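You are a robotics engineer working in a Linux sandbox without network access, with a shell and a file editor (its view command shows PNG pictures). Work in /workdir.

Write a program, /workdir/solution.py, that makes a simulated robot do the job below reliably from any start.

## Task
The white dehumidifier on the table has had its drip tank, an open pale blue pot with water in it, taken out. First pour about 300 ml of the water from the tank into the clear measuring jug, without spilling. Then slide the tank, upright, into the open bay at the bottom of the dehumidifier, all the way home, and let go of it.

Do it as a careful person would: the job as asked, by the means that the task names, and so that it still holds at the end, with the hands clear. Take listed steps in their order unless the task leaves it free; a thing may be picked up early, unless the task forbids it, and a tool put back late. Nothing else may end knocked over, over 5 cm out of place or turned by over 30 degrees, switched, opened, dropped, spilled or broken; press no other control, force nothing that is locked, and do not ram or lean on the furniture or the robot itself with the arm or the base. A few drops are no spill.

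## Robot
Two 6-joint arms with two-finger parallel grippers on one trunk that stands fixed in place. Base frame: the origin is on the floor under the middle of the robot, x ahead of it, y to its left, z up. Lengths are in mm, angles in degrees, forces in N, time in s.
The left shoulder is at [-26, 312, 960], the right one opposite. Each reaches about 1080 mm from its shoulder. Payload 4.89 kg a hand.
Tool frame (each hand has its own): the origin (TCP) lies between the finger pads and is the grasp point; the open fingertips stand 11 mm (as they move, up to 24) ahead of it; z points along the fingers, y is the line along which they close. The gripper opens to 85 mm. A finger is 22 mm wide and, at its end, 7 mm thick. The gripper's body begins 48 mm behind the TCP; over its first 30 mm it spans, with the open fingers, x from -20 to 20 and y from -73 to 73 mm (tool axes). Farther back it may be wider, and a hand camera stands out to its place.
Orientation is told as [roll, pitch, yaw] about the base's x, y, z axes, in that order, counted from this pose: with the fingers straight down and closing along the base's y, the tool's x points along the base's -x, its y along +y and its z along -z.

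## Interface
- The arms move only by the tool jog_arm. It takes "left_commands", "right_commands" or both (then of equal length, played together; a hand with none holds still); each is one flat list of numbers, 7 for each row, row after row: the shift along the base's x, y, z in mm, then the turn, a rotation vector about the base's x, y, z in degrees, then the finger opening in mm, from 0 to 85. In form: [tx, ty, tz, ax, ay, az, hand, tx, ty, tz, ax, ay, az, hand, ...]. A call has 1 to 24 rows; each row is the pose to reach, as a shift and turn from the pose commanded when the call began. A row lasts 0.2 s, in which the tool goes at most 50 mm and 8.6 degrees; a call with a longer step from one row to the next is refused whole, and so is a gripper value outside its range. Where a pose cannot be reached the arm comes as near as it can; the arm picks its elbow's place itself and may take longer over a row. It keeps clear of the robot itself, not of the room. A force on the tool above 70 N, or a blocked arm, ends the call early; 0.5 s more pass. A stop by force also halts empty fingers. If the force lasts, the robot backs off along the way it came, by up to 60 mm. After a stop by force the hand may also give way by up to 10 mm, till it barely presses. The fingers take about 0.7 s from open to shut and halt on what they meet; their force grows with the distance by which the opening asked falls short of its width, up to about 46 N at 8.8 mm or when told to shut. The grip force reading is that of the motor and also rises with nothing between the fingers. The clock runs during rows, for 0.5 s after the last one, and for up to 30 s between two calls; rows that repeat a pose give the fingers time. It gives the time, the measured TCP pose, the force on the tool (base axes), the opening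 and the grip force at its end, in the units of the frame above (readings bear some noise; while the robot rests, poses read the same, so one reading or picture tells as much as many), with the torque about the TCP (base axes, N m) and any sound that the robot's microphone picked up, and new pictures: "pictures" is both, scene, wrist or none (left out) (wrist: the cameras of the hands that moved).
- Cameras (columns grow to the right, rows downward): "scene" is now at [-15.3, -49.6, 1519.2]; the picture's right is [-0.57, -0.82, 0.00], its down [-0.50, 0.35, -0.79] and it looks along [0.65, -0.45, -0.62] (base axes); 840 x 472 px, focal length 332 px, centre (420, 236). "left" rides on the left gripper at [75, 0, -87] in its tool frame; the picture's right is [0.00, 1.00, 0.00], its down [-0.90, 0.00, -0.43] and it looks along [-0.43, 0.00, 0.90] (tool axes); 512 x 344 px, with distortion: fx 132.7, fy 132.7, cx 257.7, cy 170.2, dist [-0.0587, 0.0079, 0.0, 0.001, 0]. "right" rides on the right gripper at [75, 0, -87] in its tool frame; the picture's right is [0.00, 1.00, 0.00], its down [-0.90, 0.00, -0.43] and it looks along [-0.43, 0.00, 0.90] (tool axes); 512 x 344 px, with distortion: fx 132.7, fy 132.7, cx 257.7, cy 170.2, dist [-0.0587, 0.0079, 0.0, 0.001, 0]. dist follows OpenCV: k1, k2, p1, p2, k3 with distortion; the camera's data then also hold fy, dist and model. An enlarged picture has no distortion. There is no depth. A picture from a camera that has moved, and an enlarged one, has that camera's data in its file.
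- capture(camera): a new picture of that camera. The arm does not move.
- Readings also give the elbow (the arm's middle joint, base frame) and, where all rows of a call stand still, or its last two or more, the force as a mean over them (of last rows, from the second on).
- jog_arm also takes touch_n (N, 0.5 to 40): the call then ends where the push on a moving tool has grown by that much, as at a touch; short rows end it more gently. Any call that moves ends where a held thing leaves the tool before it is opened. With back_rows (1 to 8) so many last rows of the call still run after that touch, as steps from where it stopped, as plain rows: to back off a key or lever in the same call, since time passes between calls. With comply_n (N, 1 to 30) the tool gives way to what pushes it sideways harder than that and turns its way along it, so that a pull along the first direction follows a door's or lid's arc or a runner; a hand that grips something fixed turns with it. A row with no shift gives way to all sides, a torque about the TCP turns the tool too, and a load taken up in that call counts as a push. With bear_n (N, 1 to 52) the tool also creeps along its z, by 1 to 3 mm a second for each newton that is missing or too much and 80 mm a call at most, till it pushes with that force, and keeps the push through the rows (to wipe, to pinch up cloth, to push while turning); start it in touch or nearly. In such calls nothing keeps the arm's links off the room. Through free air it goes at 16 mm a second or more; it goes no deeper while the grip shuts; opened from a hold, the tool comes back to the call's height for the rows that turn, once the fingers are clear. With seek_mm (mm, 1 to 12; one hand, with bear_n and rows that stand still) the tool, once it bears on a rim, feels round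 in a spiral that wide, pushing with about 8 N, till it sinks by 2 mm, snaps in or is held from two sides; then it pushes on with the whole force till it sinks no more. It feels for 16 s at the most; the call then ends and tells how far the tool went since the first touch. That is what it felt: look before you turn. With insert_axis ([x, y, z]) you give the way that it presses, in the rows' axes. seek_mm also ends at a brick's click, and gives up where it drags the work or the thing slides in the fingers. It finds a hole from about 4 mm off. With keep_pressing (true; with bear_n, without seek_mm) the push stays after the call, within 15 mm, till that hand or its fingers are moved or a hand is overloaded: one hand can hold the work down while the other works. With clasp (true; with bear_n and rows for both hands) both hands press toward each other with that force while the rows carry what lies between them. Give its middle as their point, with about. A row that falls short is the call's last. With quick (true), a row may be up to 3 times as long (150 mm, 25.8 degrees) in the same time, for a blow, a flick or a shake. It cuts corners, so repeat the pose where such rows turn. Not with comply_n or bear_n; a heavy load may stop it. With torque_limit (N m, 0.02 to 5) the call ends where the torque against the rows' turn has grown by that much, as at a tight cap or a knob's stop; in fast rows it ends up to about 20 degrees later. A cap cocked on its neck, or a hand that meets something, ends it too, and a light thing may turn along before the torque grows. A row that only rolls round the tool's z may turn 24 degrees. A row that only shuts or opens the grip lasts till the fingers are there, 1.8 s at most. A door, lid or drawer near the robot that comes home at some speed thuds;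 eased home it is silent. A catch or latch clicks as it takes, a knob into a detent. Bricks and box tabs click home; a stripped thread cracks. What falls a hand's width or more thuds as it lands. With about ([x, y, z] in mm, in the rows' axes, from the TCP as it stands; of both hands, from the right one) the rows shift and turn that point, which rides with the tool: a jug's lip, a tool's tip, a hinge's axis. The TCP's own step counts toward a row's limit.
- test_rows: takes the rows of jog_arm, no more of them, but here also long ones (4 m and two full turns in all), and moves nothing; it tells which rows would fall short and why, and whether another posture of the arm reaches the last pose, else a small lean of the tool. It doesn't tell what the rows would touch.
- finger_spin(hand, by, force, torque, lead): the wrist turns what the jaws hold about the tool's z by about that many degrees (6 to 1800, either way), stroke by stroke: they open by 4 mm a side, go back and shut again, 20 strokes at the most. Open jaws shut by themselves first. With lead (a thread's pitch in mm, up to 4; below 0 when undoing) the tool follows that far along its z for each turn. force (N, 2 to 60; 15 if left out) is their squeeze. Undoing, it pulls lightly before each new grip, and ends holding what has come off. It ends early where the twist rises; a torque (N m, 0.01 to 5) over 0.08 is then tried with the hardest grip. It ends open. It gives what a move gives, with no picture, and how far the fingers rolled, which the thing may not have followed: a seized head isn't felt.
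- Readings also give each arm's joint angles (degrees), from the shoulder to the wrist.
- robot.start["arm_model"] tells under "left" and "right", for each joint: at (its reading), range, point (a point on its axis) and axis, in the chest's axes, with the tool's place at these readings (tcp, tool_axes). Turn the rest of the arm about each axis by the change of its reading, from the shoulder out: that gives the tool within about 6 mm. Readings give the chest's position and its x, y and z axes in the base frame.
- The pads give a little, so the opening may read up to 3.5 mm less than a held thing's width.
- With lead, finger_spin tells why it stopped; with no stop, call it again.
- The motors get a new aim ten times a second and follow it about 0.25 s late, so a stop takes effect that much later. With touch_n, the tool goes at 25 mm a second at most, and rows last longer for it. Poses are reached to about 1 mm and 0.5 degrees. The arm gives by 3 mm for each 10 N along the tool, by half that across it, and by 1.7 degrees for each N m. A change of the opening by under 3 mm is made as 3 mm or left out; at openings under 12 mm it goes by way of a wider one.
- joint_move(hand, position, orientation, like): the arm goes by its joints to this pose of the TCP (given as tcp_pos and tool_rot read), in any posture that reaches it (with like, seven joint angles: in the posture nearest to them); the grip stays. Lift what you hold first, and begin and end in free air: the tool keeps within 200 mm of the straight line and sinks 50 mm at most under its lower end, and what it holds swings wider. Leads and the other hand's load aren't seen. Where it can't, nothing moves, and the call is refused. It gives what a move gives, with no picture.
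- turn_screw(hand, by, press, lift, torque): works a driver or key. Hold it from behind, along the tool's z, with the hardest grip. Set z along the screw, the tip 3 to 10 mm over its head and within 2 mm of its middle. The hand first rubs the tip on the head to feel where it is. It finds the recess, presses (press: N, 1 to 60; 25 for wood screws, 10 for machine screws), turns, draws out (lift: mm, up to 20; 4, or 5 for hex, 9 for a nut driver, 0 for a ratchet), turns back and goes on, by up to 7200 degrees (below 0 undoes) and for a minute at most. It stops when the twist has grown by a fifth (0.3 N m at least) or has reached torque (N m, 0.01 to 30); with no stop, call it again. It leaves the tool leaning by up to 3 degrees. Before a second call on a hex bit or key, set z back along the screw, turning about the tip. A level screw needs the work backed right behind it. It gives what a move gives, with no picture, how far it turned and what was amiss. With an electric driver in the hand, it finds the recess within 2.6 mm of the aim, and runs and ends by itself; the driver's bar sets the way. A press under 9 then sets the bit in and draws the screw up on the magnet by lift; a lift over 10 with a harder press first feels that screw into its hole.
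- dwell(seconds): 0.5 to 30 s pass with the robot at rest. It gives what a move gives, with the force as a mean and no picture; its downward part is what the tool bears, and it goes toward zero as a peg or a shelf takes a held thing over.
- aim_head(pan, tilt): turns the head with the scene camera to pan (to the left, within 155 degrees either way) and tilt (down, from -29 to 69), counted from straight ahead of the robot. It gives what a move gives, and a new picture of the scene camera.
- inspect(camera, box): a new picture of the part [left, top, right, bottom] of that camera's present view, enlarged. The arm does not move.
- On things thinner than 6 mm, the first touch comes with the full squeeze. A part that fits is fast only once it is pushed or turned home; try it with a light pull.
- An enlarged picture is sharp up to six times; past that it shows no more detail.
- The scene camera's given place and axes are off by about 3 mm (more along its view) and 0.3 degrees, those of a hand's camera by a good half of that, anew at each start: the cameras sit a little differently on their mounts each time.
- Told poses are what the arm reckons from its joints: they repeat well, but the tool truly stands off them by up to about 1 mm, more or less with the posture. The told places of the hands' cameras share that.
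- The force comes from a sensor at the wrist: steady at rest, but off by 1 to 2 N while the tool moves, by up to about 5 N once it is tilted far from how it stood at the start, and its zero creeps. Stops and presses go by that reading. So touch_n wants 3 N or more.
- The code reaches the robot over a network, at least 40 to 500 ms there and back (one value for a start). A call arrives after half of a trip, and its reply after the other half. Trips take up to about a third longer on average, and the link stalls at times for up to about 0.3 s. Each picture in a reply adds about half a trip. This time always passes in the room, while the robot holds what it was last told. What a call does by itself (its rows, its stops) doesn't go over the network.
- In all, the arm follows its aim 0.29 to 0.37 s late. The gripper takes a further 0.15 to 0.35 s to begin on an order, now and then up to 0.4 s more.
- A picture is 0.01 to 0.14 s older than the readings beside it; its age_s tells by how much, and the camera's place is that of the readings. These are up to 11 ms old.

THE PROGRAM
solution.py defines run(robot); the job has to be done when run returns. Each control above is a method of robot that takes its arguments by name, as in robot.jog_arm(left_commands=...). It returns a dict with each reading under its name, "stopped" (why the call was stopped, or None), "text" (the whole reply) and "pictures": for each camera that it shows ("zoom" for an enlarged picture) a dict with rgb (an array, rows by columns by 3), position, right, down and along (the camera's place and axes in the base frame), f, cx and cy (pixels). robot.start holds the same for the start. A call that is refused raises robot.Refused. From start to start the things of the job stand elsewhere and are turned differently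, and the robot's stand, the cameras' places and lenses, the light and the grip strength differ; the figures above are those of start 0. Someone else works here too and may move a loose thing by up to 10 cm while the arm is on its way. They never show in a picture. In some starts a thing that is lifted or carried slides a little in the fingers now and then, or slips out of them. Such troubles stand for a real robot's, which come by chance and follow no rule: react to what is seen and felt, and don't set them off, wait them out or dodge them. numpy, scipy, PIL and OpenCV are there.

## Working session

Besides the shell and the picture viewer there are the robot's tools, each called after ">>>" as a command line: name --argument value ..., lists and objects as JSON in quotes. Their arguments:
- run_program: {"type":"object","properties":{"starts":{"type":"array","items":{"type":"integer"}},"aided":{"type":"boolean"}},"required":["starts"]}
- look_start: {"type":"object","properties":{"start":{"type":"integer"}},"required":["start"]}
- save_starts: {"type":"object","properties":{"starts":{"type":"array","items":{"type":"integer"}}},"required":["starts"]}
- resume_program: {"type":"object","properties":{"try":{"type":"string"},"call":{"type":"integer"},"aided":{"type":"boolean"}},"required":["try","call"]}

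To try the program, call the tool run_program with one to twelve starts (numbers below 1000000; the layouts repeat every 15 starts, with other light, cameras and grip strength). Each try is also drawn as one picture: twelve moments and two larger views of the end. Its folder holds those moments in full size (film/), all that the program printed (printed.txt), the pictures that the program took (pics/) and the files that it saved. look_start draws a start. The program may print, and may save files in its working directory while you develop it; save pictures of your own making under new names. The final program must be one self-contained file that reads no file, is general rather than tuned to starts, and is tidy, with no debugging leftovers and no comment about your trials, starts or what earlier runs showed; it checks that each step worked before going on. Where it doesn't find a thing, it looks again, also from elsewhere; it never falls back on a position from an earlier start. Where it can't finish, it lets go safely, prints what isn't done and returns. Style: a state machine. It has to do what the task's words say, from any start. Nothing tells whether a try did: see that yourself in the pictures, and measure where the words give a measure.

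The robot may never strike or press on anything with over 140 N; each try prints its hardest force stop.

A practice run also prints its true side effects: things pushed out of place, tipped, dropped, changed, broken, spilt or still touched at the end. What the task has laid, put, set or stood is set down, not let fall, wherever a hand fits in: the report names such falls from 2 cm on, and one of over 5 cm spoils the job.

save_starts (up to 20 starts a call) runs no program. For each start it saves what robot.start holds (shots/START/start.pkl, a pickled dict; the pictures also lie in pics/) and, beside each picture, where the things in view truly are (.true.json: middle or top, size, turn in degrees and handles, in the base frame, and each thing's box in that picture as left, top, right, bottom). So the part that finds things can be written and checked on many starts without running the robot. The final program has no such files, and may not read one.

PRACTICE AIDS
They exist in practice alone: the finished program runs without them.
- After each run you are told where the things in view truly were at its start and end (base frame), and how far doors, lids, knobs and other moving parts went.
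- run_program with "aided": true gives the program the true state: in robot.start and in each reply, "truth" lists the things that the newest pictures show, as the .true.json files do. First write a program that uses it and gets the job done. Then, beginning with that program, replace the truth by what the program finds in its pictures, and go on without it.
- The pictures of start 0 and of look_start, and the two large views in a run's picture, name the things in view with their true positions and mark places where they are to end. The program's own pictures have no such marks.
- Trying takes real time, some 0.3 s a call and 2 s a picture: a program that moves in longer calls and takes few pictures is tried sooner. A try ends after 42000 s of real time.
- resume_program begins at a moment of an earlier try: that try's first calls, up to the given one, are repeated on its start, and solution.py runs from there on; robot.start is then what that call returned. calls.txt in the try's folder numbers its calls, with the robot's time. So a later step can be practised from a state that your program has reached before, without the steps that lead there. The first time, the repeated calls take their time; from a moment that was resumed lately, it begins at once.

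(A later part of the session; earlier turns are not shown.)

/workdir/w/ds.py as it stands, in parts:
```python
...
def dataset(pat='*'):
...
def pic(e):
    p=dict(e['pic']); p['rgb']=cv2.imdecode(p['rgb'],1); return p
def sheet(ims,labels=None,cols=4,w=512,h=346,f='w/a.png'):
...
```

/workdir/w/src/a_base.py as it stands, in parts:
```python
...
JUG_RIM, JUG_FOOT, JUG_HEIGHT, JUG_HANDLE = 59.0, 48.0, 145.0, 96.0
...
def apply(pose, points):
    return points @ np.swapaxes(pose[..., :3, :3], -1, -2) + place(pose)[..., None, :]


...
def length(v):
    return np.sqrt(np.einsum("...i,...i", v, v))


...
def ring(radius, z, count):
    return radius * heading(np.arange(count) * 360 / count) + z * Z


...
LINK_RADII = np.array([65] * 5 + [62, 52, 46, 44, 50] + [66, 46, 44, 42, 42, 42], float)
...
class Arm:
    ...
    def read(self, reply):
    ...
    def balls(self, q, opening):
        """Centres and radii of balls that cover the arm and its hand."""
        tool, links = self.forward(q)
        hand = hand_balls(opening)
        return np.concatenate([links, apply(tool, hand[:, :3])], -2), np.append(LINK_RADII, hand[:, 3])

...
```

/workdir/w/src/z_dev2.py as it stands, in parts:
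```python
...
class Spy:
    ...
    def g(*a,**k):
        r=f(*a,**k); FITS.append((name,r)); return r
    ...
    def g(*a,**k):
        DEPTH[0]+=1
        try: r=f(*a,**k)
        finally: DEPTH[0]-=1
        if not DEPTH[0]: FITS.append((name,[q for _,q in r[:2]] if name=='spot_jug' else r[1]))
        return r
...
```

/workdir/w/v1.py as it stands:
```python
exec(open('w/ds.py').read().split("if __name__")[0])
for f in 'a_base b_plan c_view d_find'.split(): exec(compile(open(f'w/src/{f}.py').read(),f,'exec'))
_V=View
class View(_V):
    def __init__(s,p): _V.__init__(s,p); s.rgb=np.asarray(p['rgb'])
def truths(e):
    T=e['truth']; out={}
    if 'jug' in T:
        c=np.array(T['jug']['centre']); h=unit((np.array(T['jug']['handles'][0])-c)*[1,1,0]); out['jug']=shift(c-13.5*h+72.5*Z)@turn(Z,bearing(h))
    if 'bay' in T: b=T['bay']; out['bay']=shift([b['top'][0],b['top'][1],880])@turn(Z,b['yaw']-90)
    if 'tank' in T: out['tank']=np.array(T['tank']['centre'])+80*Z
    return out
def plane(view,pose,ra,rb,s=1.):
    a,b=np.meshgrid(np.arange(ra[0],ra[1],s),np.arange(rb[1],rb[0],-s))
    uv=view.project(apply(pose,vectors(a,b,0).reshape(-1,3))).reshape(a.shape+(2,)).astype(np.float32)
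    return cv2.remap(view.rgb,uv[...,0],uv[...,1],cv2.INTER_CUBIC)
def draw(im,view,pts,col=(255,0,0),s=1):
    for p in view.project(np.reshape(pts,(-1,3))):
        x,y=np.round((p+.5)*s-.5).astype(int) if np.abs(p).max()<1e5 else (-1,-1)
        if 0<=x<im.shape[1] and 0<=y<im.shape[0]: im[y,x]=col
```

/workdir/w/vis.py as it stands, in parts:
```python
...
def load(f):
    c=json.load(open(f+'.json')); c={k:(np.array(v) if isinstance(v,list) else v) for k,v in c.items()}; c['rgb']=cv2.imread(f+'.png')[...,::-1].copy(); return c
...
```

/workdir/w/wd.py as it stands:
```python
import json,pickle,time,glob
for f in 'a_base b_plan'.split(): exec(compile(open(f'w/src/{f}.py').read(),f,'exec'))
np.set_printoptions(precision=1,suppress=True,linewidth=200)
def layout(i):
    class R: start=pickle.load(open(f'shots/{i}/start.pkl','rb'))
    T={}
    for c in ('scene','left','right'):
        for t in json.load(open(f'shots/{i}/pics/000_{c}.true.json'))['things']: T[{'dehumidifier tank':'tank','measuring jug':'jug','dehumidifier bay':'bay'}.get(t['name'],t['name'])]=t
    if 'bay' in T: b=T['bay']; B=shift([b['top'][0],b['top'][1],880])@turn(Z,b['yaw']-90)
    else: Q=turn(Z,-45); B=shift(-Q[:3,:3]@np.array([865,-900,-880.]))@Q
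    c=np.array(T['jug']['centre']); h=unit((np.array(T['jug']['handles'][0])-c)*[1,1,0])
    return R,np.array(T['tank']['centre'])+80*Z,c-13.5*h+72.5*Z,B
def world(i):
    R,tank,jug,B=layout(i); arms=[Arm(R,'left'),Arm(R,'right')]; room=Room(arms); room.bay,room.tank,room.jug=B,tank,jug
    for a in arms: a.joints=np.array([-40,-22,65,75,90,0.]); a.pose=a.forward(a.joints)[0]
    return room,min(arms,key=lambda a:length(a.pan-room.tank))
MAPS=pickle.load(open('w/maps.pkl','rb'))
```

>>> run_program --starts '[146,124,150,152,157,159]' --aided true

```text
start 146: the program ran to its end; ended at 448 s after 155 calls; force stops 0; side effects: none; picture: runs/025_start146/film.png
truly, at the start (base frame, mm): dehumidifier tank middle [884.0, 510.0, 960.0], turned 14.0 degrees; measuring jug middle [721.0, 170.0, 952.0], turned 111.0 degrees; dehumidifier bay top [850.0, 865.0, 910.0], turned 0.0 degrees
truly, at the end (base frame, mm): dehumidifier tank middle [856.0, 880.0, 990.0], turned 59.0 degrees; measuring jug middle [721.0, 170.0, 952.0], turned 111.0 degrees; dehumidifier fan middle [780.0, 775.0, 1270.0], turned to 0.0 degrees (shut 0.0, open 360.0); dehumidifier middle [850.0, 900.0, 1130.0], turned 0.0 degrees
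truly, parts that move: dehumidifier fan turns from 0 (shut) to 360 (open) degrees: -0 at the start, -0 to -0 on the way, 0 at the end; dehumidifier dial turns from 0 (shut) to 120 (open) degrees: 0 at the start, 0 to 0 on the way, 0 at the end; laundry scale tare button slides from 0 (shut) to 2 (open) mm: -0 at the start, -0 to -0 on the way, -0 at the end; stain spray trigger turns from 0 (shut) to 20 (open) degrees: -0 at the start, -0 to -0 on the way, -0 at the end
c42 t98 measure fh7.16 sj.42/.42 w475 p0 lag1.6
c57 t152 pour fh6.91 fh-0.1 fh-1.63 tilt76.4
c66 t174 measure fh-1.34 sj.49/.48 fw144.61/.58 wd142. w330 p145 lag6.1
c81 t234 pour fh.7 fh-0.06 fh-1.81 tilt82.4
c90 t257 measure fh-3.16 sj.45/.45 fw282.7/.53 wd284. w192 p283 lag6.4
c104 t309 pour fh-0.57 fh-0.83 fh-1.16 tilt82.6
c113 t331 measure fh-1.32 sj.39/.39 fw300.62/.5 wd316. w174 p301 lag6.3
c143 t418 enter_bay fh-0.69 at [ 70.  -8. 190.] err [ 1.3 -5.3  4.5]
.. c146 push t=427.8 {'left hand out of reach, approached as far as the arm can': "row 10 (row 10: the arm would meet the robot's body; short by 5.0 mm and 0.0 degrees)"} 
[-18.4  56.   53.4 125.  146.1  71.7] 0.6
push: the left arm fell short of its aim
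The tank is not home yet.
The jug holds about 301 ml.
The tank is home in the bay.

start 124: the program ran to its end; ended at 361 s after 139 calls; force stops 0; side effects: none; picture: runs/025_start124/film.png
truly, at the start (base frame, mm): dehumidifier tank middle [801.0, -499.0, 960.0], turned 172.0 degrees; measuring jug middle [260.0, -650.0, 952.0], turned -116.0 degrees; dehumidifier bay top [930.0, -272.0, 910.0], turned -45.0 degrees
truly, at the end (base frame, mm): dehumidifier tank middle [941.0, -261.0, 990.0], turned -167.0 degrees; measuring jug middle [260.0, -650.0, 952.0], turned -116.0 degrees; dehumidifier fan middle [817.0, -286.0, 1270.0], turned to -0.0 degrees (shut 0.0, open 360.0); dehumidifier dial middle [926.0, -403.0, 1245.0], turned to 0.0 degrees (shut 0.0, open 120.0); dehumidifier middle [955.0, -247.0, 1130.0], turned -45.0 degrees
truly, parts that move: dehumidifier fan turns from 0 (shut) to 360 (open) degrees: -0 at the start, -0 to -0 on the way, -0 at the end; dehumidifier dial turns from 0 (shut) to 120 (open) degrees: 0 at the start, 0 to 0 on the way, 0 at the end; laundry scale tare button slides from 0 (shut) to 2 (open) mm: -0 at the start, -0 to -0 on the way, -0 at the end; stain spray trigger turns from 0 (shut) to 20 (open) degrees: -0 at the start, -0 to -0 on the way, -0 at the end
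c41 t78 measure fh.84 sj.28/.28 w437 p0 lag1.6
c54 t128 pour fh2.3 fh3.01 tilt78.2
c63 t148 measure fh2.44 sj.26/.26 fw252.68/.51 wd229. w184 p253 lag1.7
c75 t192 pour fh12.61 fh14.12 tilt80.2
c84 t212 measure fh13.08 sj.28/.28 fw286.81/.52 wd261. w150 p287 lag2.5
c96 t255 pour fh13.58 fh17.29 tilt80.5
c105 t275 measure fh19.13 sj.4/.4 fw307.4/.54 wd328. w129 p307 lag1.9
c133 t345 enter_bay fh-2.32 at [ 68.6   0.7 190. ] err [ 0.7 -1.7  0.6]
The jug holds about 307 ml.
The tank is home in the bay.

start 150: the program ran to its end; ended at 360 s after 137 calls; force stops 0; side effects: none; picture: runs/025_start150/film.png
truly, at the start (base frame, mm): dehumidifier tank middle [977.0, -317.0, 960.0], turned -38.0 degrees; measuring jug middle [490.0, -458.0, 952.0], turned 89.0 degrees; dehumidifier bay top [1071.0, -130.0, 910.0], turned -45.0 degrees
truly, at the end (base frame, mm): dehumidifier tank middle [1079.0, -119.0, 990.0], turned 46.0 degrees; measuring jug middle [490.0, -458.0, 952.0], turned 89.0 degrees; dehumidifier dial middle [1067.0, -262.0, 1245.0], turned to 0.0 degrees (shut 0.0, open 120.0); dehumidifier fan middle [958.0, -145.0, 1270.0], turned to -0.0 degrees (shut 0.0, open 360.0); dehumidifier middle [1096.0, -106.0, 1130.0], turned -45.0 degrees; lint roller middle [778.0, -551.0, 906.0], turned -45.0 degrees
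truly, parts that move: dehumidifier fan turns from 0 (shut) to 360 (open) degrees: -0 at the start, -0 to -0 on the way, -0 at the end; dehumidifier dial turns from 0 (shut) to 120 (open) degrees: 0 at the start, 0 to 0 on the way, 0 at the end; laundry scale tare button slides from 0 (shut) to 2 (open) mm: -0 at the start, -0 to -0 on the way, -0 at the end
pick: the tank has slid 41 mm in the fingers
c59 t128 measure fh-1.2 sj.41/.39 w526 p0 lag1.6
c72 t179 pour fh-2.77 fh-0.8 tilt74.2
c81 t200 measure fh3.57 sj.46/.46 fw217.05/.57 wd223. w309 p217 lag3.1
c93 t248 pour fh18.38 fh20.25 tilt77.4
c102 t269 measure fh20.09 sj.45/.45 fw294.62/.58 wd308. w232 p295 lag3.2
c131 t343 enter_bay fh-0.4 at [ 65.8  -0.7 190. ] err [1.3 0.3 1.7]
The jug holds about 295 ml.
The tank is home in the bay.

start 152: the program ran to its end; ended at 409 s after 171 calls; force stops 0; side effects: none; picture: runs/025_start152/film.png
truly, at the start (base frame, mm): dehumidifier tank middle [895.0, -361.0, 960.0], turned 34.0 degrees; measuring jug middle [535.0, -478.0, 952.0], turned -31.0 degrees; dehumidifier bay top [1071.0, -131.0, 910.0], turned -45.0 degrees
truly, at the end (base frame, mm): dehumidifier tank middle [1079.0, -117.0, 990.0], turned 67.0 degrees; measuring jug middle [535.0, -478.0, 952.0], turned -31.0 degrees; dehumidifier dial middle [1067.0, -262.0, 1245.0], turned to 0.0 degrees (shut 0.0, open 120.0); dehumidifier fan middle [958.0, -145.0, 1270.0], turned to -0.0 degrees (shut 0.0, open 360.0); dehumidifier middle [1096.0, -106.0, 1130.0], turned -45.0 degrees; lint roller middle [778.0, -552.0, 906.0], turned -45.0 degrees
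truly, parts that move: dehumidifier fan turns from 0 (shut) to 360 (open) degrees: -0 at the start, -0 to -0 on the way, -0 at the end; dehumidifier dial turns from 0 (shut) to 120 (open) degrees: 0 at the start, 0 to 0 on the way, 0 at the end; laundry scale tare button slides from 0 (shut) to 2 (open) mm: -0 at the start, -0 to -0 on the way, -0 at the end
c37 t78 measure fh47.09 w470 p0 lag1.6
measure: the tank has slid 48 mm in the fingers
c66 t135 measure fh2.28 sj.34/.34 w469 p0 lag1.6
c81 t188 pour fh17.76 fh24.12 fh22.97 tilt76.7
c90 t208 measure fh34.47 sj.45/.45 fw247.29/.58 wd250. w222 p247 lag1.9
measure: the tank sits too low in the fingers for pouring
c114 t257 measure fh2.25 sj.42/.42 fw246.28/.56 wd247. w223 p246 lag1.9
c128 t304 pour fh1.95 fh2.92 fh3.23 tilt78.8
c137 t325 measure fh9.59 sj.36/.36 fw310.13/.54 wd299. w159 p310 lag1.3
c165 t392 enter_bay fh-3.57 at [ 66.5  -4.2 190. ] err [ 2.   0.8 -0.7]
The jug holds about 310 ml.
The tank is home in the bay.

start 157: the program ran to its end; ended at 416 s after 170 calls; force stops 0; side effects: none; picture: runs/025_start157/film.png
truly, at the start (base frame, mm): dehumidifier tank middle [960.0, -390.0, 960.0], turned 160.0 degrees; measuring jug middle [444.0, -483.0, 952.0], turned 166.0 degrees; dehumidifier bay top [1071.0, -130.0, 910.0], turned -45.0 degrees
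truly, at the end (base frame, mm): dehumidifier tank middle [1082.0, -120.0, 990.0], turned 177.0 degrees; measuring jug middle [444.0, -483.0, 952.0], turned 166.0 degrees; dehumidifier fan middle [958.0, -145.0, 1270.0], turned to 0.0 degrees (shut 0.0, open 360.0); dehumidifier dial middle [1067.0, -262.0, 1245.0], turned to 0.0 degrees (shut 0.0, open 120.0); dehumidifier middle [1096.0, -106.0, 1130.0], turned -45.0 degrees; lint roller middle [778.0, -551.0, 906.0], turned -45.0 degrees
truly, parts that move: dehumidifier fan turns from 0 (shut) to 360 (open) degrees: -0 at the start, -0 to -0 on the way, 0 at the end; dehumidifier dial turns from 0 (shut) to 120 (open) degrees: 0 at the start, 0 to 0 on the way, 0 at the end; laundry scale tare button slides from 0 (shut) to 2 (open) mm: -0 at the start, -0 to -0 on the way, -0 at the end
c36 t78 measure fh44.62 w527 p0 lag1.6
measure: the tank has slid 44 mm in the fingers
c65 t139 measure fh2.18 sj.4/.4 w503 p0 lag1.6
c80 t192 pour fh6.65 fh13.09 fh12.48 tilt75.2
c89 t214 measure fh19.33 sj.46/.46 fw256.96/.57 wd267. w246 p257 lag1.5
measure: the tank sits too low in the fingers for pouring
c113 t262 measure fh2.7 sj.44/.44 fw255.33/.57 wd257. w248 p255 lag1.5
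c127 t310 pour fh9. fh8.1 fh8.57 tilt76.7
c136 t332 measure fh9.35 sj.42/.42 fw305.79/.53 wd308. w197 p306 lag1.2
c164 t399 enter_bay fh-1.64 at [ 63.6   5.7 190. ] err [ 2.6 -3.6 -1.2]
The jug holds about 306 ml.
The tank is home in the bay.

start 159: the program ran to its end; ended at 344 s after 134 calls; force stops 0; side effects: none; picture: runs/025_start159/film.png
truly, at the start (base frame, mm): dehumidifier tank middle [278.0, 1098.0, 960.0], turned -15.0 degrees; measuring jug middle [200.0, 742.0, 952.0], turned 145.0 degrees
truly, at the end (base frame, mm): dehumidifier tank middle [-23.0, 1224.0, 990.0], turned -5.0 degrees; measuring jug middle [200.0, 742.0, 952.0], turned 145.0 degrees; dehumidifier fan middle [4.0, 1100.0, 1270.0], turned to 0.0 degrees (shut 0.0, open 360.0); dehumidifier dial middle [121.0, 1208.0, 1245.0], turned to 0.0 degrees (shut 0.0, open 120.0); dehumidifier middle [-35.0, 1237.0, 1130.0], turned 45.0 degrees; lint roller middle [410.0, 919.0, 906.0], turned 45.0 degrees; laundry scale tare button middle [388.0, 1258.0, 899.0], slid to -0.0 (shut 0.0, open 2.0)
truly, parts that move: dehumidifier fan turns from 0 (shut) to 360 (open) degrees: -0 at the start, -0 to -0 on the way, 0 at the end; dehumidifier dial turns from 0 (shut) to 120 (open) degrees: 0 at the start, 0 to 0 on the way, 0 at the end; stain spray trigger turns from 0 (shut) to 20 (open) degrees: -0 at the start, -0 to -0 on the way, -0 at the end; laundry scale tare button slides from 0 (shut) to 2 (open) mm: -0 at the start, -0 to -0 on the way, -0 at the end
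c41 t82 measure fh-1.95 sj.32/.32 w447 p0 lag1.6
c54 t133 pour fh1.23 fh.81 tilt77.7
c63 t154 measure fh2.63 sj.34/.34 fw255.98/.49 wd260. w191 p256 lag1.6
c75 t198 pour fh2.34 fh2.88 tilt79.5
c84 t220 measure fh14.23 sj.28/.28 fw299.16/.54 wd284. w148 p299 lag1.5
pick: the tank has slid 32 mm in the fingers
c128 t327 enter_bay fh-4.81 at [ 68.6  -2.1 190. ] err [-0.3  0.5 -1.9]
The jug holds about 299 ml.
The tank is home in the bay.
```

```bash
cd /workdir && for d in runs/025_*; do mv $d/data.pkl data/025_${d##*start}.pkl; done; grep -h ' pick ' runs/025_start{146,150,157,152}/log.txt | grep lean | cut -c1-80; cat > w/t.py <<'E'
exec(open('w/wd.py').read())
room,arm=world(11)
def gaps(arm,q,op):
    p,r=arm.balls(np.array(q,float),op); n=len(LINK_RADII)
    G=length(p[n:,None]-p[None,8:12])-r[n:,None]-r[None,8:12]; return G.min(0),G.argmin(0)
print(gaps(arm,[-18.4,56,53.4,125,146.1,71.7],85))
L=[]
for f in sorted(glob.glob('data/02[2-5]*.pkl')):
    for e in pickle.load(open(f,'rb')):
        if e['arm']:
            q,op,_=e['joints'][e['arm']]; a=[x for x in room.arms if x.name==e['arm']][0]; g=gaps(a,q,op); L.append((g[0].min(),f[5:-4],e['tag'],q,g))
for l in sorted(L,key=lambda l:l[0])[:12:2]: print(*l[1:])
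print(max((l[3][4],l[1],l[2]) for l in L))
exec(open('w/v1.py').read())
ims=[];L=[]
for k in ('025_124','025_159','025_152','025_146'):
    es=[e for e in dataset(k)[k] if e['tag']=='measure' and e['cam']=='zoom']
    for e in es[:3]:
        v=View(pic(e)); im=v.rgb.copy(); J=truths(e)['jug']; draw(im,v,apply(J,ring(JUG_RIM,0,60))); ims.append(im); L.append(k)
sheet(ims,L,cols=3)
E
python3 w/t.py
```

```text
c35 t81 pick ft.69 fh6.15 fh7.23 w475 p0 lag1.6 lean-28
c134 t390 pick ft.68 fh.57 w174 p301 lag6.3 lean28
c30 t62 pick ft.73 fh41.39 w400 p0 lag1.6 lean-12
c52 t111 pick ft.74 fh-1.31 fh-1.41 w526 p0 lag1.6 lean-12
c122 t318 pick ft.75 fh-0.02 w232 p295 lag3.2 lean28
c34 t71 pick ft.67 fh1.31 fh.71 w527 p0 lag1.6 lean12
c58 t124 pick ft.65 fh1.35 fh1.66 w503 p0 lag1.6 lean-0
c105 t248 pick ft.65 fh.99 w246 p257 lag1.5 lean-0
c155 t374 pick ft.74 fh-2.65 w197 p306 lag1.2 lean28
c35 t74 pick ft.66 fh1.15 fh8.35 w470 p0 lag1.6 lean-0
c59 t120 pick ft.66 fh.32 fh.89 w469 p0 lag1.6 lean-0
c106 t243 pick ft.64 fh.79 w222 p247 lag1.9 lean-0
c156 t366 pick ft.74 fh-2.65 w159 p310 lag1.3 lean28
(array([185. , 102.7,  12.6,  25.3]), array([ 6,  6,  7, 15]))
023_148 pour [-67.1 -13.4 104.7  46.5 140.2  52.5] (array([108.9,  59.4,  19.9,  28.8]), array([18, 11, 11, 15]))
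025_159 find_bay [-66.4 -21.1 117.9 155.4 137.5  48.3] (array([164. , 102.7,  24.5,  30.5]), array([17, 16,  7, 15]))
025_146 find_bay [ -6.4  13.1  82.1 147.1 138.4  30.6] (array([172.4, 106.6,  25.5,  29.9]), array([17, 16,  7, 15]))
022_131 find_tank [-14.9  25.2  74.3 137.3 138.2  67.9] (array([181.1, 110.9,  25.5,  30.1]), array([17, 16,  7, 15]))
024_146 find_tank [-15.2  25.5  73.  135.7 138.1  68.2] (array([182.4, 111.5,  25.8,  30.1]), array([17, 16,  7, 15]))
025_159 find_tank [-80.9  12.6 114.5 183.6 138.7  75. ] (array([131.9,  82.4,  26. ,  29.7]), array([17, 16, 14, 15]))
(np.float64(140.2), '023_148', 'pour')
```

View /workdir/w/a.png

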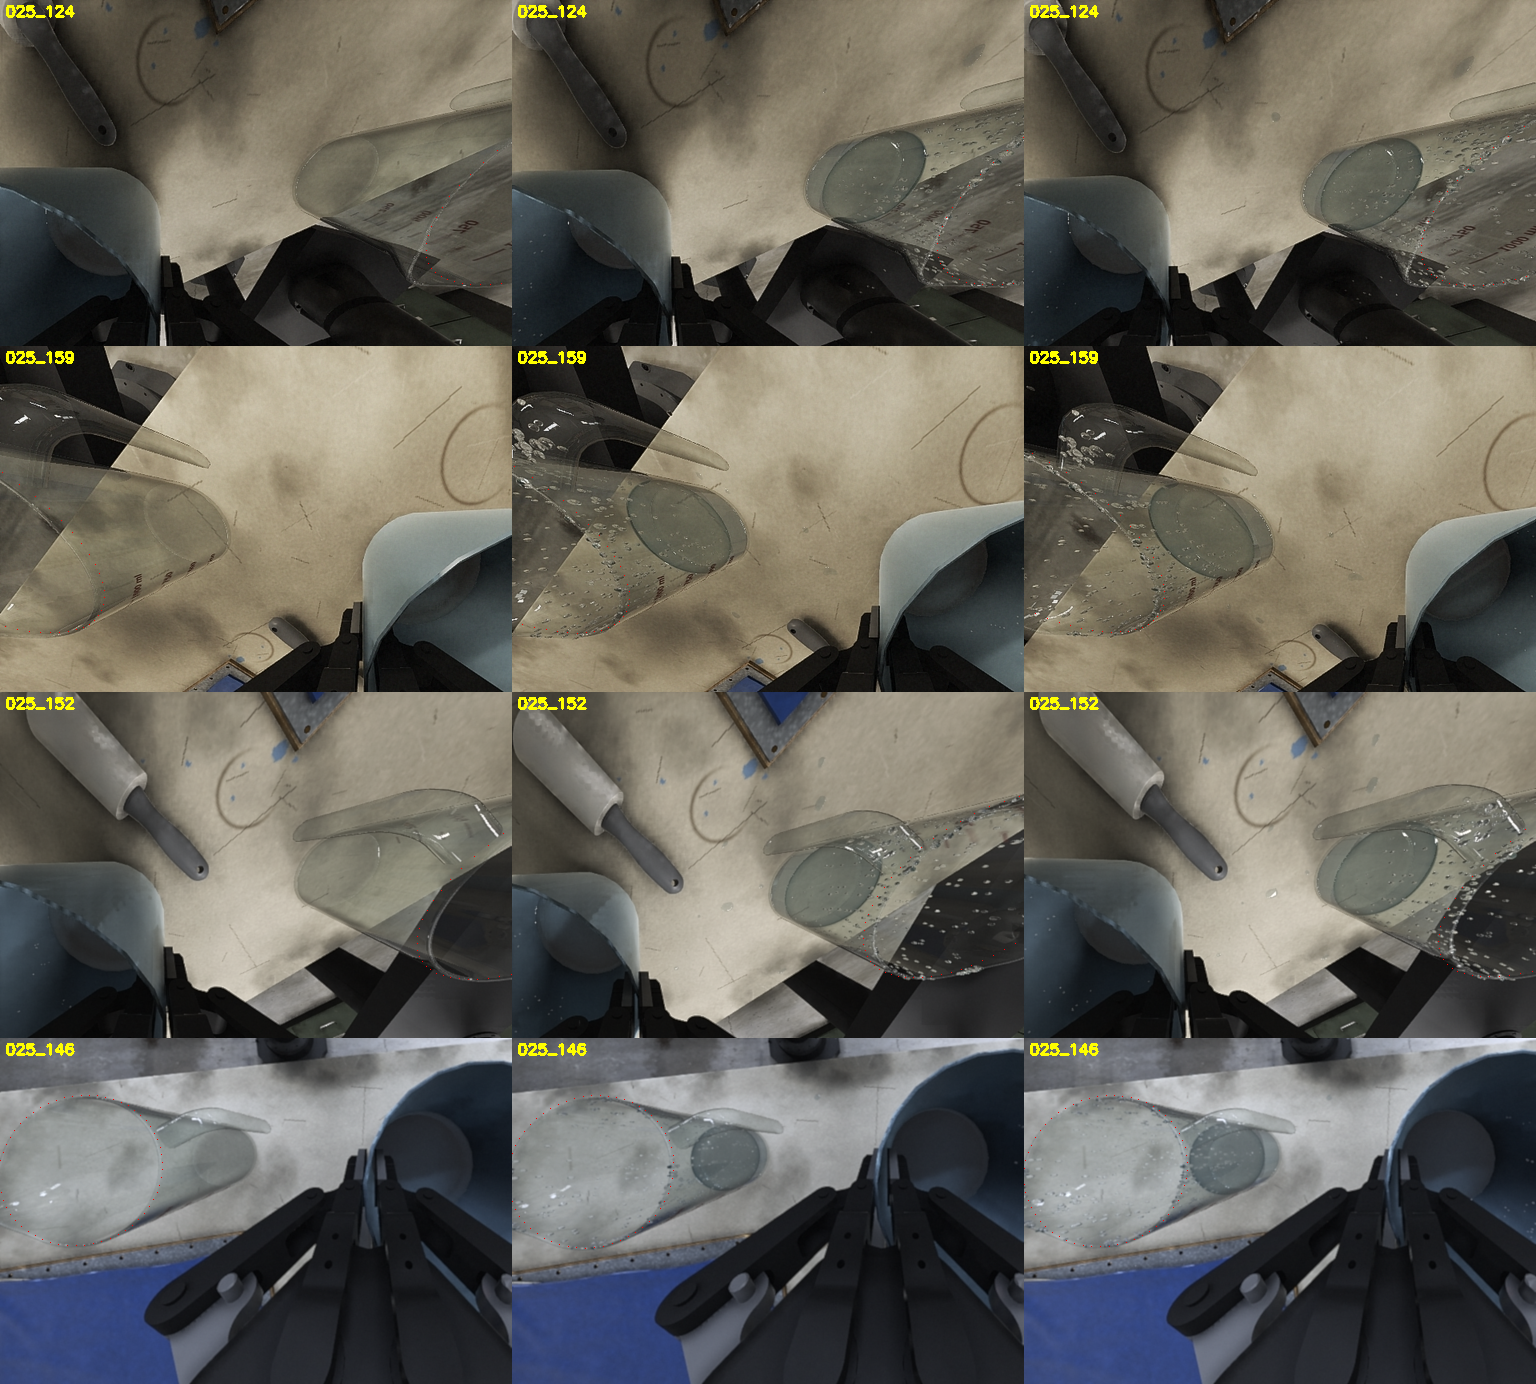

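```bash
cd /workdir && cat w/build.sh && wc -l w/src/* && cat w/src/a_base.py
```

```text
#!/bin/sh
# usage: build.sh final|dry|wet
cd /workdir; cat w/src/a_base.py w/src/b_plan.py w/src/c_view.py w/src/d_find.py w/src/e_job.py > solution.py
[ "$1" = final ] || { cat w/src/z_dev2.py >> solution.py; [ "$1" = dry ] && echo 'DRY=True' >> solution.py || echo 'DRY=False' >> solution.py; }
python3 -m py_compile solution.py; wc -l solution.py
  387 w/src/a_base.py
  237 w/src/b_plan.py
   98 w/src/c_view.py
  252 w/src/d_find.py
  382 w/src/e_job.py
   78 w/src/z_dev1.py
   88 w/src/z_dev2.py
 1522 total
"""Pour 300 ml from the dehumidifier's tank into the measuring jug, then slide the tank home.

The hand cameras find the tank, the jug and the dehumidifier. One hand pinches the tank's wall and
pours in a few goes, reading the jug's level in between. It then takes the tank anew with a leaning
pinch, which fits under the bay's ceiling, stands it in the bay's mouth and pushes it to the back wall.
Lengths are in mm, angles in degrees, forces in N; poses are 4 x 4 matrices in the base frame.
"""
import itertools
from collections import namedtuple
from contextlib import suppress
from functools import reduce

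import cv2
import numpy as np
from scipy.ndimage import (distance_transform_edt, grey_opening, map_coordinates, maximum_filter, median_filter,
                           uniform_filter, uniform_filter1d)
from scipy.sparse import coo_matrix
from scipy.sparse.csgraph import dijkstra
from scipy.spatial import cKDTree
from scipy.spatial.transform import Rotation, Slerp

X, Y, Z = np.eye(3)

# The tank's frame lies in the middle of its rim, with x toward the place where it is pinched.
TANK_RIM, TANK_FOOT, TANK_HEIGHT, TANK_TAPER = 74.5, 66.5, 160.0, 3.0
TANK_WEIGHT = 1.2

# The jug's radii and height, and how far its handle stands out from its axis.
JUG_RIM, JUG_FOOT, JUG_HEIGHT, JUG_HANDLE = 59.0, 48.0, 145.0, 96.0
# Its inside: the radius of its floor, how the radius grows with the height, and the floor's depth under the rim.
JUG_BORE, JUG_FLARE, JUG_DEPTH = 47.6, 0.076, 142.0

# The bay's frame lies on the table under the middle of the bay, with x out of its mouth.
BAY_DEPTH, BAY_WIDTH, BAY_FLOOR, BAY_CEILING = 85.0, 156.0, 30.0, 250.0
CASE_BACK, CASE_WIDTH, CASE_TOP = -155.0, 170.0, 500.0
CASE_BOXES = np.array([
    [[CASE_BACK, -CASE_WIDTH, BAY_CEILING], [BAY_DEPTH, CASE_WIDTH, CASE_TOP]],
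    [[CASE_BACK, -CASE_WIDTH, 0], [BAY_DEPTH, CASE_WIDTH, BAY_FLOOR]],
    [[CASE_BACK, -CASE_WIDTH, 0], [BAY_DEPTH, -BAY_WIDTH, CASE_TOP]],
    [[CASE_BACK, BAY_WIDTH, 0], [BAY_DEPTH, CASE_WIDTH, CASE_TOP]],
    [[CASE_BACK, -CASE_WIDTH, 0], [-BAY_DEPTH, CASE_WIDTH, CASE_TOP]],
    [[0, -160, 300], [103, 20, 480]],       # fan grille
    [[0, 60, 335], [115, 120, 395]],        # dial
])

WANTED_ML = 300.0
ML_PER_N = 1000 / 9.81

# The tank is carried low over the bare table, where a slip does least harm, and higher over anything else.
LOW_CARRY, HIGH_CARRY = 40.0, 70.0


class Trouble(Exception):
    """A step did not work; the state machine decides how to go on."""


class Slip(Trouble):
    """The tank has slid too far in the fingers, or out of them."""


# ---------------------------------------------------------------------------------- geometry

def unit(v):
    v = np.asarray(v, float)
    return v / np.maximum(np.linalg.norm(v, axis=-1, keepdims=True), 1e-9)


def vectors(*parts):
    return np.stack(np.broadcast_arrays(*parts), -1).astype(float)


def combinations(*choices):
    """Every combination of the choices, as one flat array for each of them."""
    return [grid.ravel() for grid in np.meshgrid(*choices, indexing="ij")]


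def shift(offset):
    offset = np.asarray(offset, float)
    pose = np.tile(np.eye(4), offset.shape[:-1] + (1, 1))
    pose[..., :3, 3] = offset
    return pose


def turn(axis, degrees):
    angle = np.radians(np.asarray(degrees, float))[..., None, None]
    cross = np.zeros((4, 4))
    cross[:3, :3] = np.cross(np.eye(3), axis)
    return np.eye(4) + np.sin(angle) * cross + (1 - np.cos(angle)) * (cross @ cross)


def standing(states):
    """Upright poses from rows of x, y, z and yaw."""
    return shift(states[..., :3]) @ turn(Z, states[..., 3])


def place(pose):
    return pose[..., :3, 3]


def at_height(poses, z):
    return shift(np.multiply.outer(z - place(poses)[..., 2], Z)) @ poses


def apply(pose, points):
    return points @ np.swapaxes(pose[..., :3, :3], -1, -2) + place(pose)[..., None, :]


def bearing(v):
    return np.degrees(np.arctan2(v[..., 1], v[..., 0]))


def heading(degrees):
    return vectors(np.cos(np.radians(degrees)), np.sin(np.radians(degrees)), 0)


def wrap(degrees):
    return (degrees + 180) % 360 - 180


def length(v):
    return np.sqrt(np.einsum("...i,...i", v, v))


def angle_between(a, b):
    """The angle by which two poses are turned against each other."""
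    trace = np.sum(a[..., :3, :3] * b[..., :3, :3], (-1, -2))
    return np.degrees(np.arccos(np.clip((trace - 1) / 2, -1, 1)))


def tilt_of(pose):
    return np.degrees(np.arccos(np.clip(pose[..., 2, 2], -1, 1)))


def ring(radius, z, count):
    return radius * heading(np.arange(count) * 360 / count) + z * Z


# -------------------------------------------------------------------------------------- arms

JOINT_RANGE = np.array([[-170, -70, 8, -60, 22, -172], [170, 110, 155, 265, 152, 172]], float)
CAMERA = np.array([75.0, 0.0, -87.0])
LINK_RADII = np.array([65] * 5 + [62, 52, 46, 44, 50] + [66, 46, 44, 42, 42, 42], float)
TANK_POINTS = np.vstack([ring(TANK_RIM, 0, 12), ring(71, -80, 12), ring(TANK_FOOT, -TANK_HEIGHT, 12)])


def hand_balls(opening):
    """Balls (x, y, z, radius) in the tool's frame that cover the hand; the finger pads come first."""
    half, reach = opening / 2 + 4, 13 - opening * 0.14
    balls = [[0, s * half, z, 11] for z in (reach, reach - 16) for s in (1, -1)]
    balls += [[0, s * y, z, r] for s in (1, -1) for y, z, r in (
        (half + 8, -28, 14), (40 + opening * 0.16, -48, 20), (43 + opening * 0.13, -68, 20), (38, -90, 20))]
    balls += [[0, 0, -z, 39] for z in (85, 110, 135, 165, 200)] + [[0, 0, -260, 45]]
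    return np.array(balls + [[79, 0, -97, 25], [50, 0, -105, 20], [-38, 0, -97, 25]], float)


class Arm:
    """One arm: its kinematics, its latest readings and its moves."""

    def __init__(self, robot, name):
        self.robot, self.name = robot, name
        self.side = 1 if name == "right" else -1
        self.pan = np.array([60.0, -420.0 * self.side, 960.0])
        self.flange = np.eye(4)
        self.flange[:3, :3] = [[-1, 0, 0], [0, 0, self.side], [0, self.side, 0]]
        self.read(robot.start)
        self.asked_opening = 85.0 if self.opening > 60 else 0.0

    def read(self, reply):
        self.pose = shift(reply[self.name + "_tcp_pos"])
        rotation = Rotation.from_euler("xyz", reply[self.name + "_tool_rot"], degrees=True)
        self.pose[:3, :3] = rotation.as_matrix() @ np.diag([-1.0, 1.0, -1.0])
        self.joints = np.delete(reply[self.name + "_joint angles"], 2)
        self.opening = reply[self.name + "_opening"]
        self.load = -reply.get(self.name + "_mean force", reply[self.name + "_force"])[2]
        self.time = reply["time"]

    def forward(self, q):
        """The tool's pose and points along the links at these joint angles."""
        s = self.side
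        shoulder = shift(self.pan) @ turn(Z, s * q[..., 0]) @ turn(Y, q[..., 1])
        elbow = shoulder @ shift([0, 7 * s, 425]) @ turn(Y, q[..., 2])
        wrist = elbow @ shift([0, 0, 392]) @ turn(Y, -q[..., 3])
        tool = (wrist @ shift([100, 127 * s, 0]) @ turn(X, -s * q[..., 4]) @ turn(Y, q[..., 5])
                @ self.flange @ shift([0, 0, 242]))
        links = [apply(shoulder, vectors(0, 138 * s, np.linspace(0, 425, 5))),
                 apply(elbow, vectors(0, 0, np.linspace(0, 392, 6)[:5])),
                 apply(wrist, vectors([0, 0, 0, -18, 40, 100], s * np.array([0, 45, 85, 127, 127, 127]), 0))]
        return tool, np.concatenate(links, -2)

    def inverse(self, pose):
        """Joint angles for these poses with the elbow up, and the degrees left to the nearest limit."""
        s = self.side
        wrist = place(pose) - 242 * pose[..., :3, 2] - self.pan
        out = np.sqrt(np.maximum(wrist[..., 0] ** 2 + wrist[..., 1] ** 2 - 134 ** 2, 0))
        pan = bearing(wrist) - np.degrees(np.arctan2(134 * s, out))
        m = turn(Z, -pan) @ pose @ self.flange.T
        pitch = np.arctan2(-s * m[..., 0, 1], -s * m[..., 2, 1])
        x, z = out - 100 * np.cos(pitch), wrist[..., 2] + 100 * np.sin(pitch)
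        cosine = np.clip((x * x + z * z - 425 ** 2 - 392 ** 2) / (2 * 425 * 392), -1, 1)
        elbow = np.arccos(cosine)
        lift = np.arctan2(x, z) - np.arctan2(392 * np.sin(elbow), 425 + 392 * cosine)
        q = np.degrees(vectors(s * np.radians(pan), lift, elbow, lift + elbow - pitch,
                               np.arccos(np.clip(m[..., 1, 1], -1, 1)),
                               np.arctan2(-s * m[..., 1, 0], s * m[..., 1, 2])))
        middle = JOINT_RANGE.mean(0)
        q = middle + wrap(q - middle)
        slack = np.minimum(q - JOINT_RANGE[0], JOINT_RANGE[1] - q).min(-1)
        return q, np.minimum(slack, (out - 110) / 4)

    def swing(self, poses, other):
        """How far the busiest joint turns between each of the poses and the other pose."""
        return np.abs(self.inverse(poses)[0] - self.inverse(other)[0]).max(-1)

    def balls(self, q, opening):
        """Centres and radii of balls that cover the arm and its hand."""
        tool, links = self.forward(q)
        hand = hand_balls(opening)
        return np.concatenate([links, apply(tool, hand[:, :3])], -2), np.append(LINK_RADII, hand[:, 3])

    def rows(self, poses, **options):
        """Plays one call of rows; returns why it was stopped, if it was."""
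        turns = Rotation.from_matrix(poses[:, :3, :3] @ self.pose[:3, :3].T).as_rotvec(degrees=True)
        table = np.column_stack([place(poses) - place(self.pose), turns, [self.asked_opening] * len(poses)])
        reply = self.robot.jog_arm(**{self.name + "_commands": table.ravel().tolist()}, pictures="none", **options)
        self.read(reply)
        if "left the tool" in (reply["stopped"] or ""):
            raise Slip("the tank has slipped out of the fingers")
        return reply["stopped"]

    def follow(self, path, mm=40.0, degrees=7.0, touch=None):
        """Moves through the poses, at most so far a row. With touch, returns whether it touched."""
        path = np.concatenate([self.pose[None], np.reshape(path, (-1, 4, 4))])
        steps = np.maximum(length(np.diff(place(path), axis=0)) / mm, angle_between(path[1:], path[:-1]) / degrees)
        along = np.append(0, np.cumsum(steps + 1e-6))
        marks = np.linspace(0, along[-1], int(np.ceil(along[-1])) + 1)[1:]
        poses = shift(vectors(*[np.interp(marks, along, column) for column in place(path).T]))
        poses[:, :3, :3] = Slerp(along, Rotation.from_matrix(path[:, :3, :3]))(marks).as_matrix()
        for part in np.array_split(poses, -(-len(poses) // 24)):
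            stopped = self.rows(part, **({"touch_n": touch} if touch else {}))
            if stopped and touch:
                return True
            if stopped:
                raise Trouble(f"the {self.name} arm was stopped: {stopped}")
            if length(place(part[-1]) - place(self.pose)) > 12 or angle_between(part[-1], self.pose) > 4:
                raise Trouble(f"the {self.name} arm fell short of its aim")
        return False

    def grip(self, opening):
        self.asked_opening = opening
        self.rows(self.pose[None])

    def rest(self, seconds):
        self.read(self.robot.dwell(seconds=seconds))

    def weigh(self, pose, count):
        """The mean load at a pose. The sensor settles anew after each move, so the hand bobs in between."""
        loads = []
        for _ in range(count):
            if self.rows(np.array([shift(6 * Z) @ pose] + [pose] * 7)):
                raise Trouble("weighing was cut short")
            loads.append(self.load)
        return float(np.mean(loads))


# ------------------------------------------------------------------------------------- room

# The map of the table before the bay, in the bay's frame.
MAP_STEP = 5.0
MAP_POINTS = vectors(*np.meshgrid(np.arange(90, 1200, MAP_STEP), np.arange(-450, 450, MAP_STEP), indexing="ij"), 0)


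def box_distance(points, low, high):
    excess = np.abs(points - (low + high) / 2) - (high - low) / 2
    return length(np.maximum(excess, 0)) + np.minimum(reduce(np.maximum, np.moveaxis(excess, -1, 0)), 0)


def post_distance(points, top, radius):
    """Distance to an upright cylinder that reaches from far below up to the point top."""
    aside, above = length(points[..., :2] - top[:2]) - radius, points[..., 2] - top[2]
    return np.hypot(np.maximum(aside, 0), np.maximum(above, 0)) + np.minimum(np.maximum(aside, above), 0)


class Room:
    """What is known of the things on the table, and how far the robot stays from them."""

    def __init__(self, arms):
        self.arms = arms
        self.tank = None        # middle of the tank's rim where it last stood
        self.jug = None         # middle of the jug's rim
        self.bay = None         # pose of the bay
        self.votes = None       # for each point of the map, above 0 where the table seemed bare
        self.spaces = None      # for each point of the map, how far the bare table reaches round it

    @property
    def table(self):
        return self.tank[2] - TANK_HEIGHT if self.bay is None else self.bay[2, 3]

    def in_bay_frame(self, points):
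        return (points - place(self.bay)) @ self.bay[:3, :3]

    def in_bay(self, rims):
        """Whether a tank with its rim there would stand on the bay's floor."""
        return self.in_bay_frame(rims)[..., 0] < BAY_DEPTH

    def rim_height(self, rims):
        return self.table + TANK_HEIGHT + BAY_FLOOR * self.in_bay(rims)

    def rearward(self, points):
        """How far points lie behind the bay's middle line, as seen from the robot."""
        return -np.sign(self.in_bay_frame(np.zeros(3))[1]) * self.in_bay_frame(points)[..., 1]

    def inward(self, points):
        """How far points lie behind the foremost thing on the table; the table is sure to reach that far."""
        return self.rearward(points) - min(self.rearward(self.tank), self.rearward(self.jug), -CASE_WIDTH)

    def chart(self, votes):
        """Adds to the map. Where the tank stands, nothing else does."""
        points = apply(self.bay, MAP_POINTS)
        self.votes = np.where(length((points - self.tank)[..., :2]) < TANK_RIM + 10, 3, self.votes + votes)
        bare = (self.votes > 0) & (self.inward(points) > -TANK_RIM - 15)
        self.spaces = MAP_STEP * distance_transform_edt(np.pad(bare[1:-1, 1:-1], 1))

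    def space(self, points):
        """The gap that a tank standing under each point would leave to the end of the bare table."""
        cells = (self.in_bay_frame(points) - MAP_POINTS[0, 0])[..., :2] / MAP_STEP
        return map_coordinates(self.spaces, cells.reshape(-1, 2).T, order=1).reshape(cells.shape[:-1]) - TANK_FOOT

    def carried(self, poses):
        """The upright tank's poses, raised or lowered to the height at which it is carried there."""
        height = np.interp(self.space(place(poses)), [0, 18], [HIGH_CARRY, LOW_CARRY])
        return at_height(poses, self.table + TANK_HEIGHT + height)

    def distance(self, points, clutter):
        """Distance to the table and to what stands on it; clutter is the height left to unknown things."""
        if self.bay is None:
            away, height = length(points[..., :2]), points[..., 2]
            return np.min([np.maximum(680 - away, height - 1390), 900 - away, height - 1100], 0)
        local = self.in_bay_frame(points)
        parts = [local[..., 2] - clutter, max(250, self.rearward(self.tank) + 170) - self.rearward(points)]
        parts += [box_distance(local, low, high) for low, high in CASE_BOXES]
        if self.jug is None:
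            parts.append(local[..., 2] - 220)
        return np.min(parts, 0)

    def clearance(self, arm, q, opening, hold=None, low=False, ignore=()):
        """The least gap between the arm, with the tank if it holds it, and everything else."""
        points, radii = arm.balls(q, opening)
        count = len(LINK_RADII)
        margins = np.where(np.arange(len(radii)) < count, 15.0, 0.0)
        clutter = np.where((margins == 0) & low, 0.0, 55.0)
        if hold is not None:
            tank = apply(arm.forward(q)[0] @ np.linalg.inv(hold), TANK_POINTS)
            points = np.concatenate([points, tank], -2)
            radii, margins = np.pad(radii, (0, len(TANK_POINTS))), np.pad(margins, (0, len(TANK_POINTS)))
            clutter = np.append(clutter, [-100.0] * len(TANK_POINTS))
        points, radii, margins, clutter, own = points[..., 3:, :], radii[3:], margins[3:], clutter[3:], points
        gaps = np.minimum(self.distance(points, clutter), post_distance(points, np.array([-80, 0, 1650]), 80))
        if self.jug is not None:
            near = post_distance(points, self.jug, JUG_HANDLE + 10)
            if "jug" in ignore:
                near[..., -len(TANK_POINTS):] = np.inf
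            gaps = np.minimum(gaps, near)
        if hold is None and self.tank is not None and "tank" not in ignore:
            gaps = np.minimum(gaps, post_distance(points, self.tank, TANK_RIM + 5))
        other = next(a for a in self.arms if a is not arm)
        centres, sizes = other.balls(other.joints, 85)
        for centre, size in zip(centres[2:count:2], sizes[2:count:2]):
            gaps = np.minimum(gaps, length(points - centre) - size - 35)
        gaps = np.minimum(gaps, length(points - apply(other.pose, -80 * Z[None])[0]) - 130)
        gaps = (gaps - radii - margins).min(-1)
        if hold is not None:
            gaps = np.minimum(gaps, 24 + self.inward(tank.mean(-2)) / 8)
        front, front_radii = points[..., count - 3:, :], radii[count - 3:]
        for k in range(9):
            gaps = np.minimum(gaps, (length(front - own[..., k, None, :]) - front_radii).min(-1) - LINK_RADII[k])
        return np.minimum(gaps, (post_distance(front, arm.pan + 70 * Z, 90) - front_radii).min(-1))

    def margin(self, arm, paths, opening, **options):
        """How much room each tool pose of each path leaves, to things and to the joints' limits."""
        q, slack = arm.inverse(paths)
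        margin = np.where(slack > -7, 4 + 2 * slack, -1000.0)
        margin[np.abs(np.diff(q, axis=1)).max((1, 2), initial=0) > 60] = -1000.0
        usable = np.flatnonzero(margin.min(1) > -1000)
        for part in np.array_split(usable, 1 + len(usable) * paths.shape[1] // 3000):
            if len(part):
                margin[part] = np.minimum(margin[part], self.clearance(arm, q[part], opening, **options))
        return margin
```

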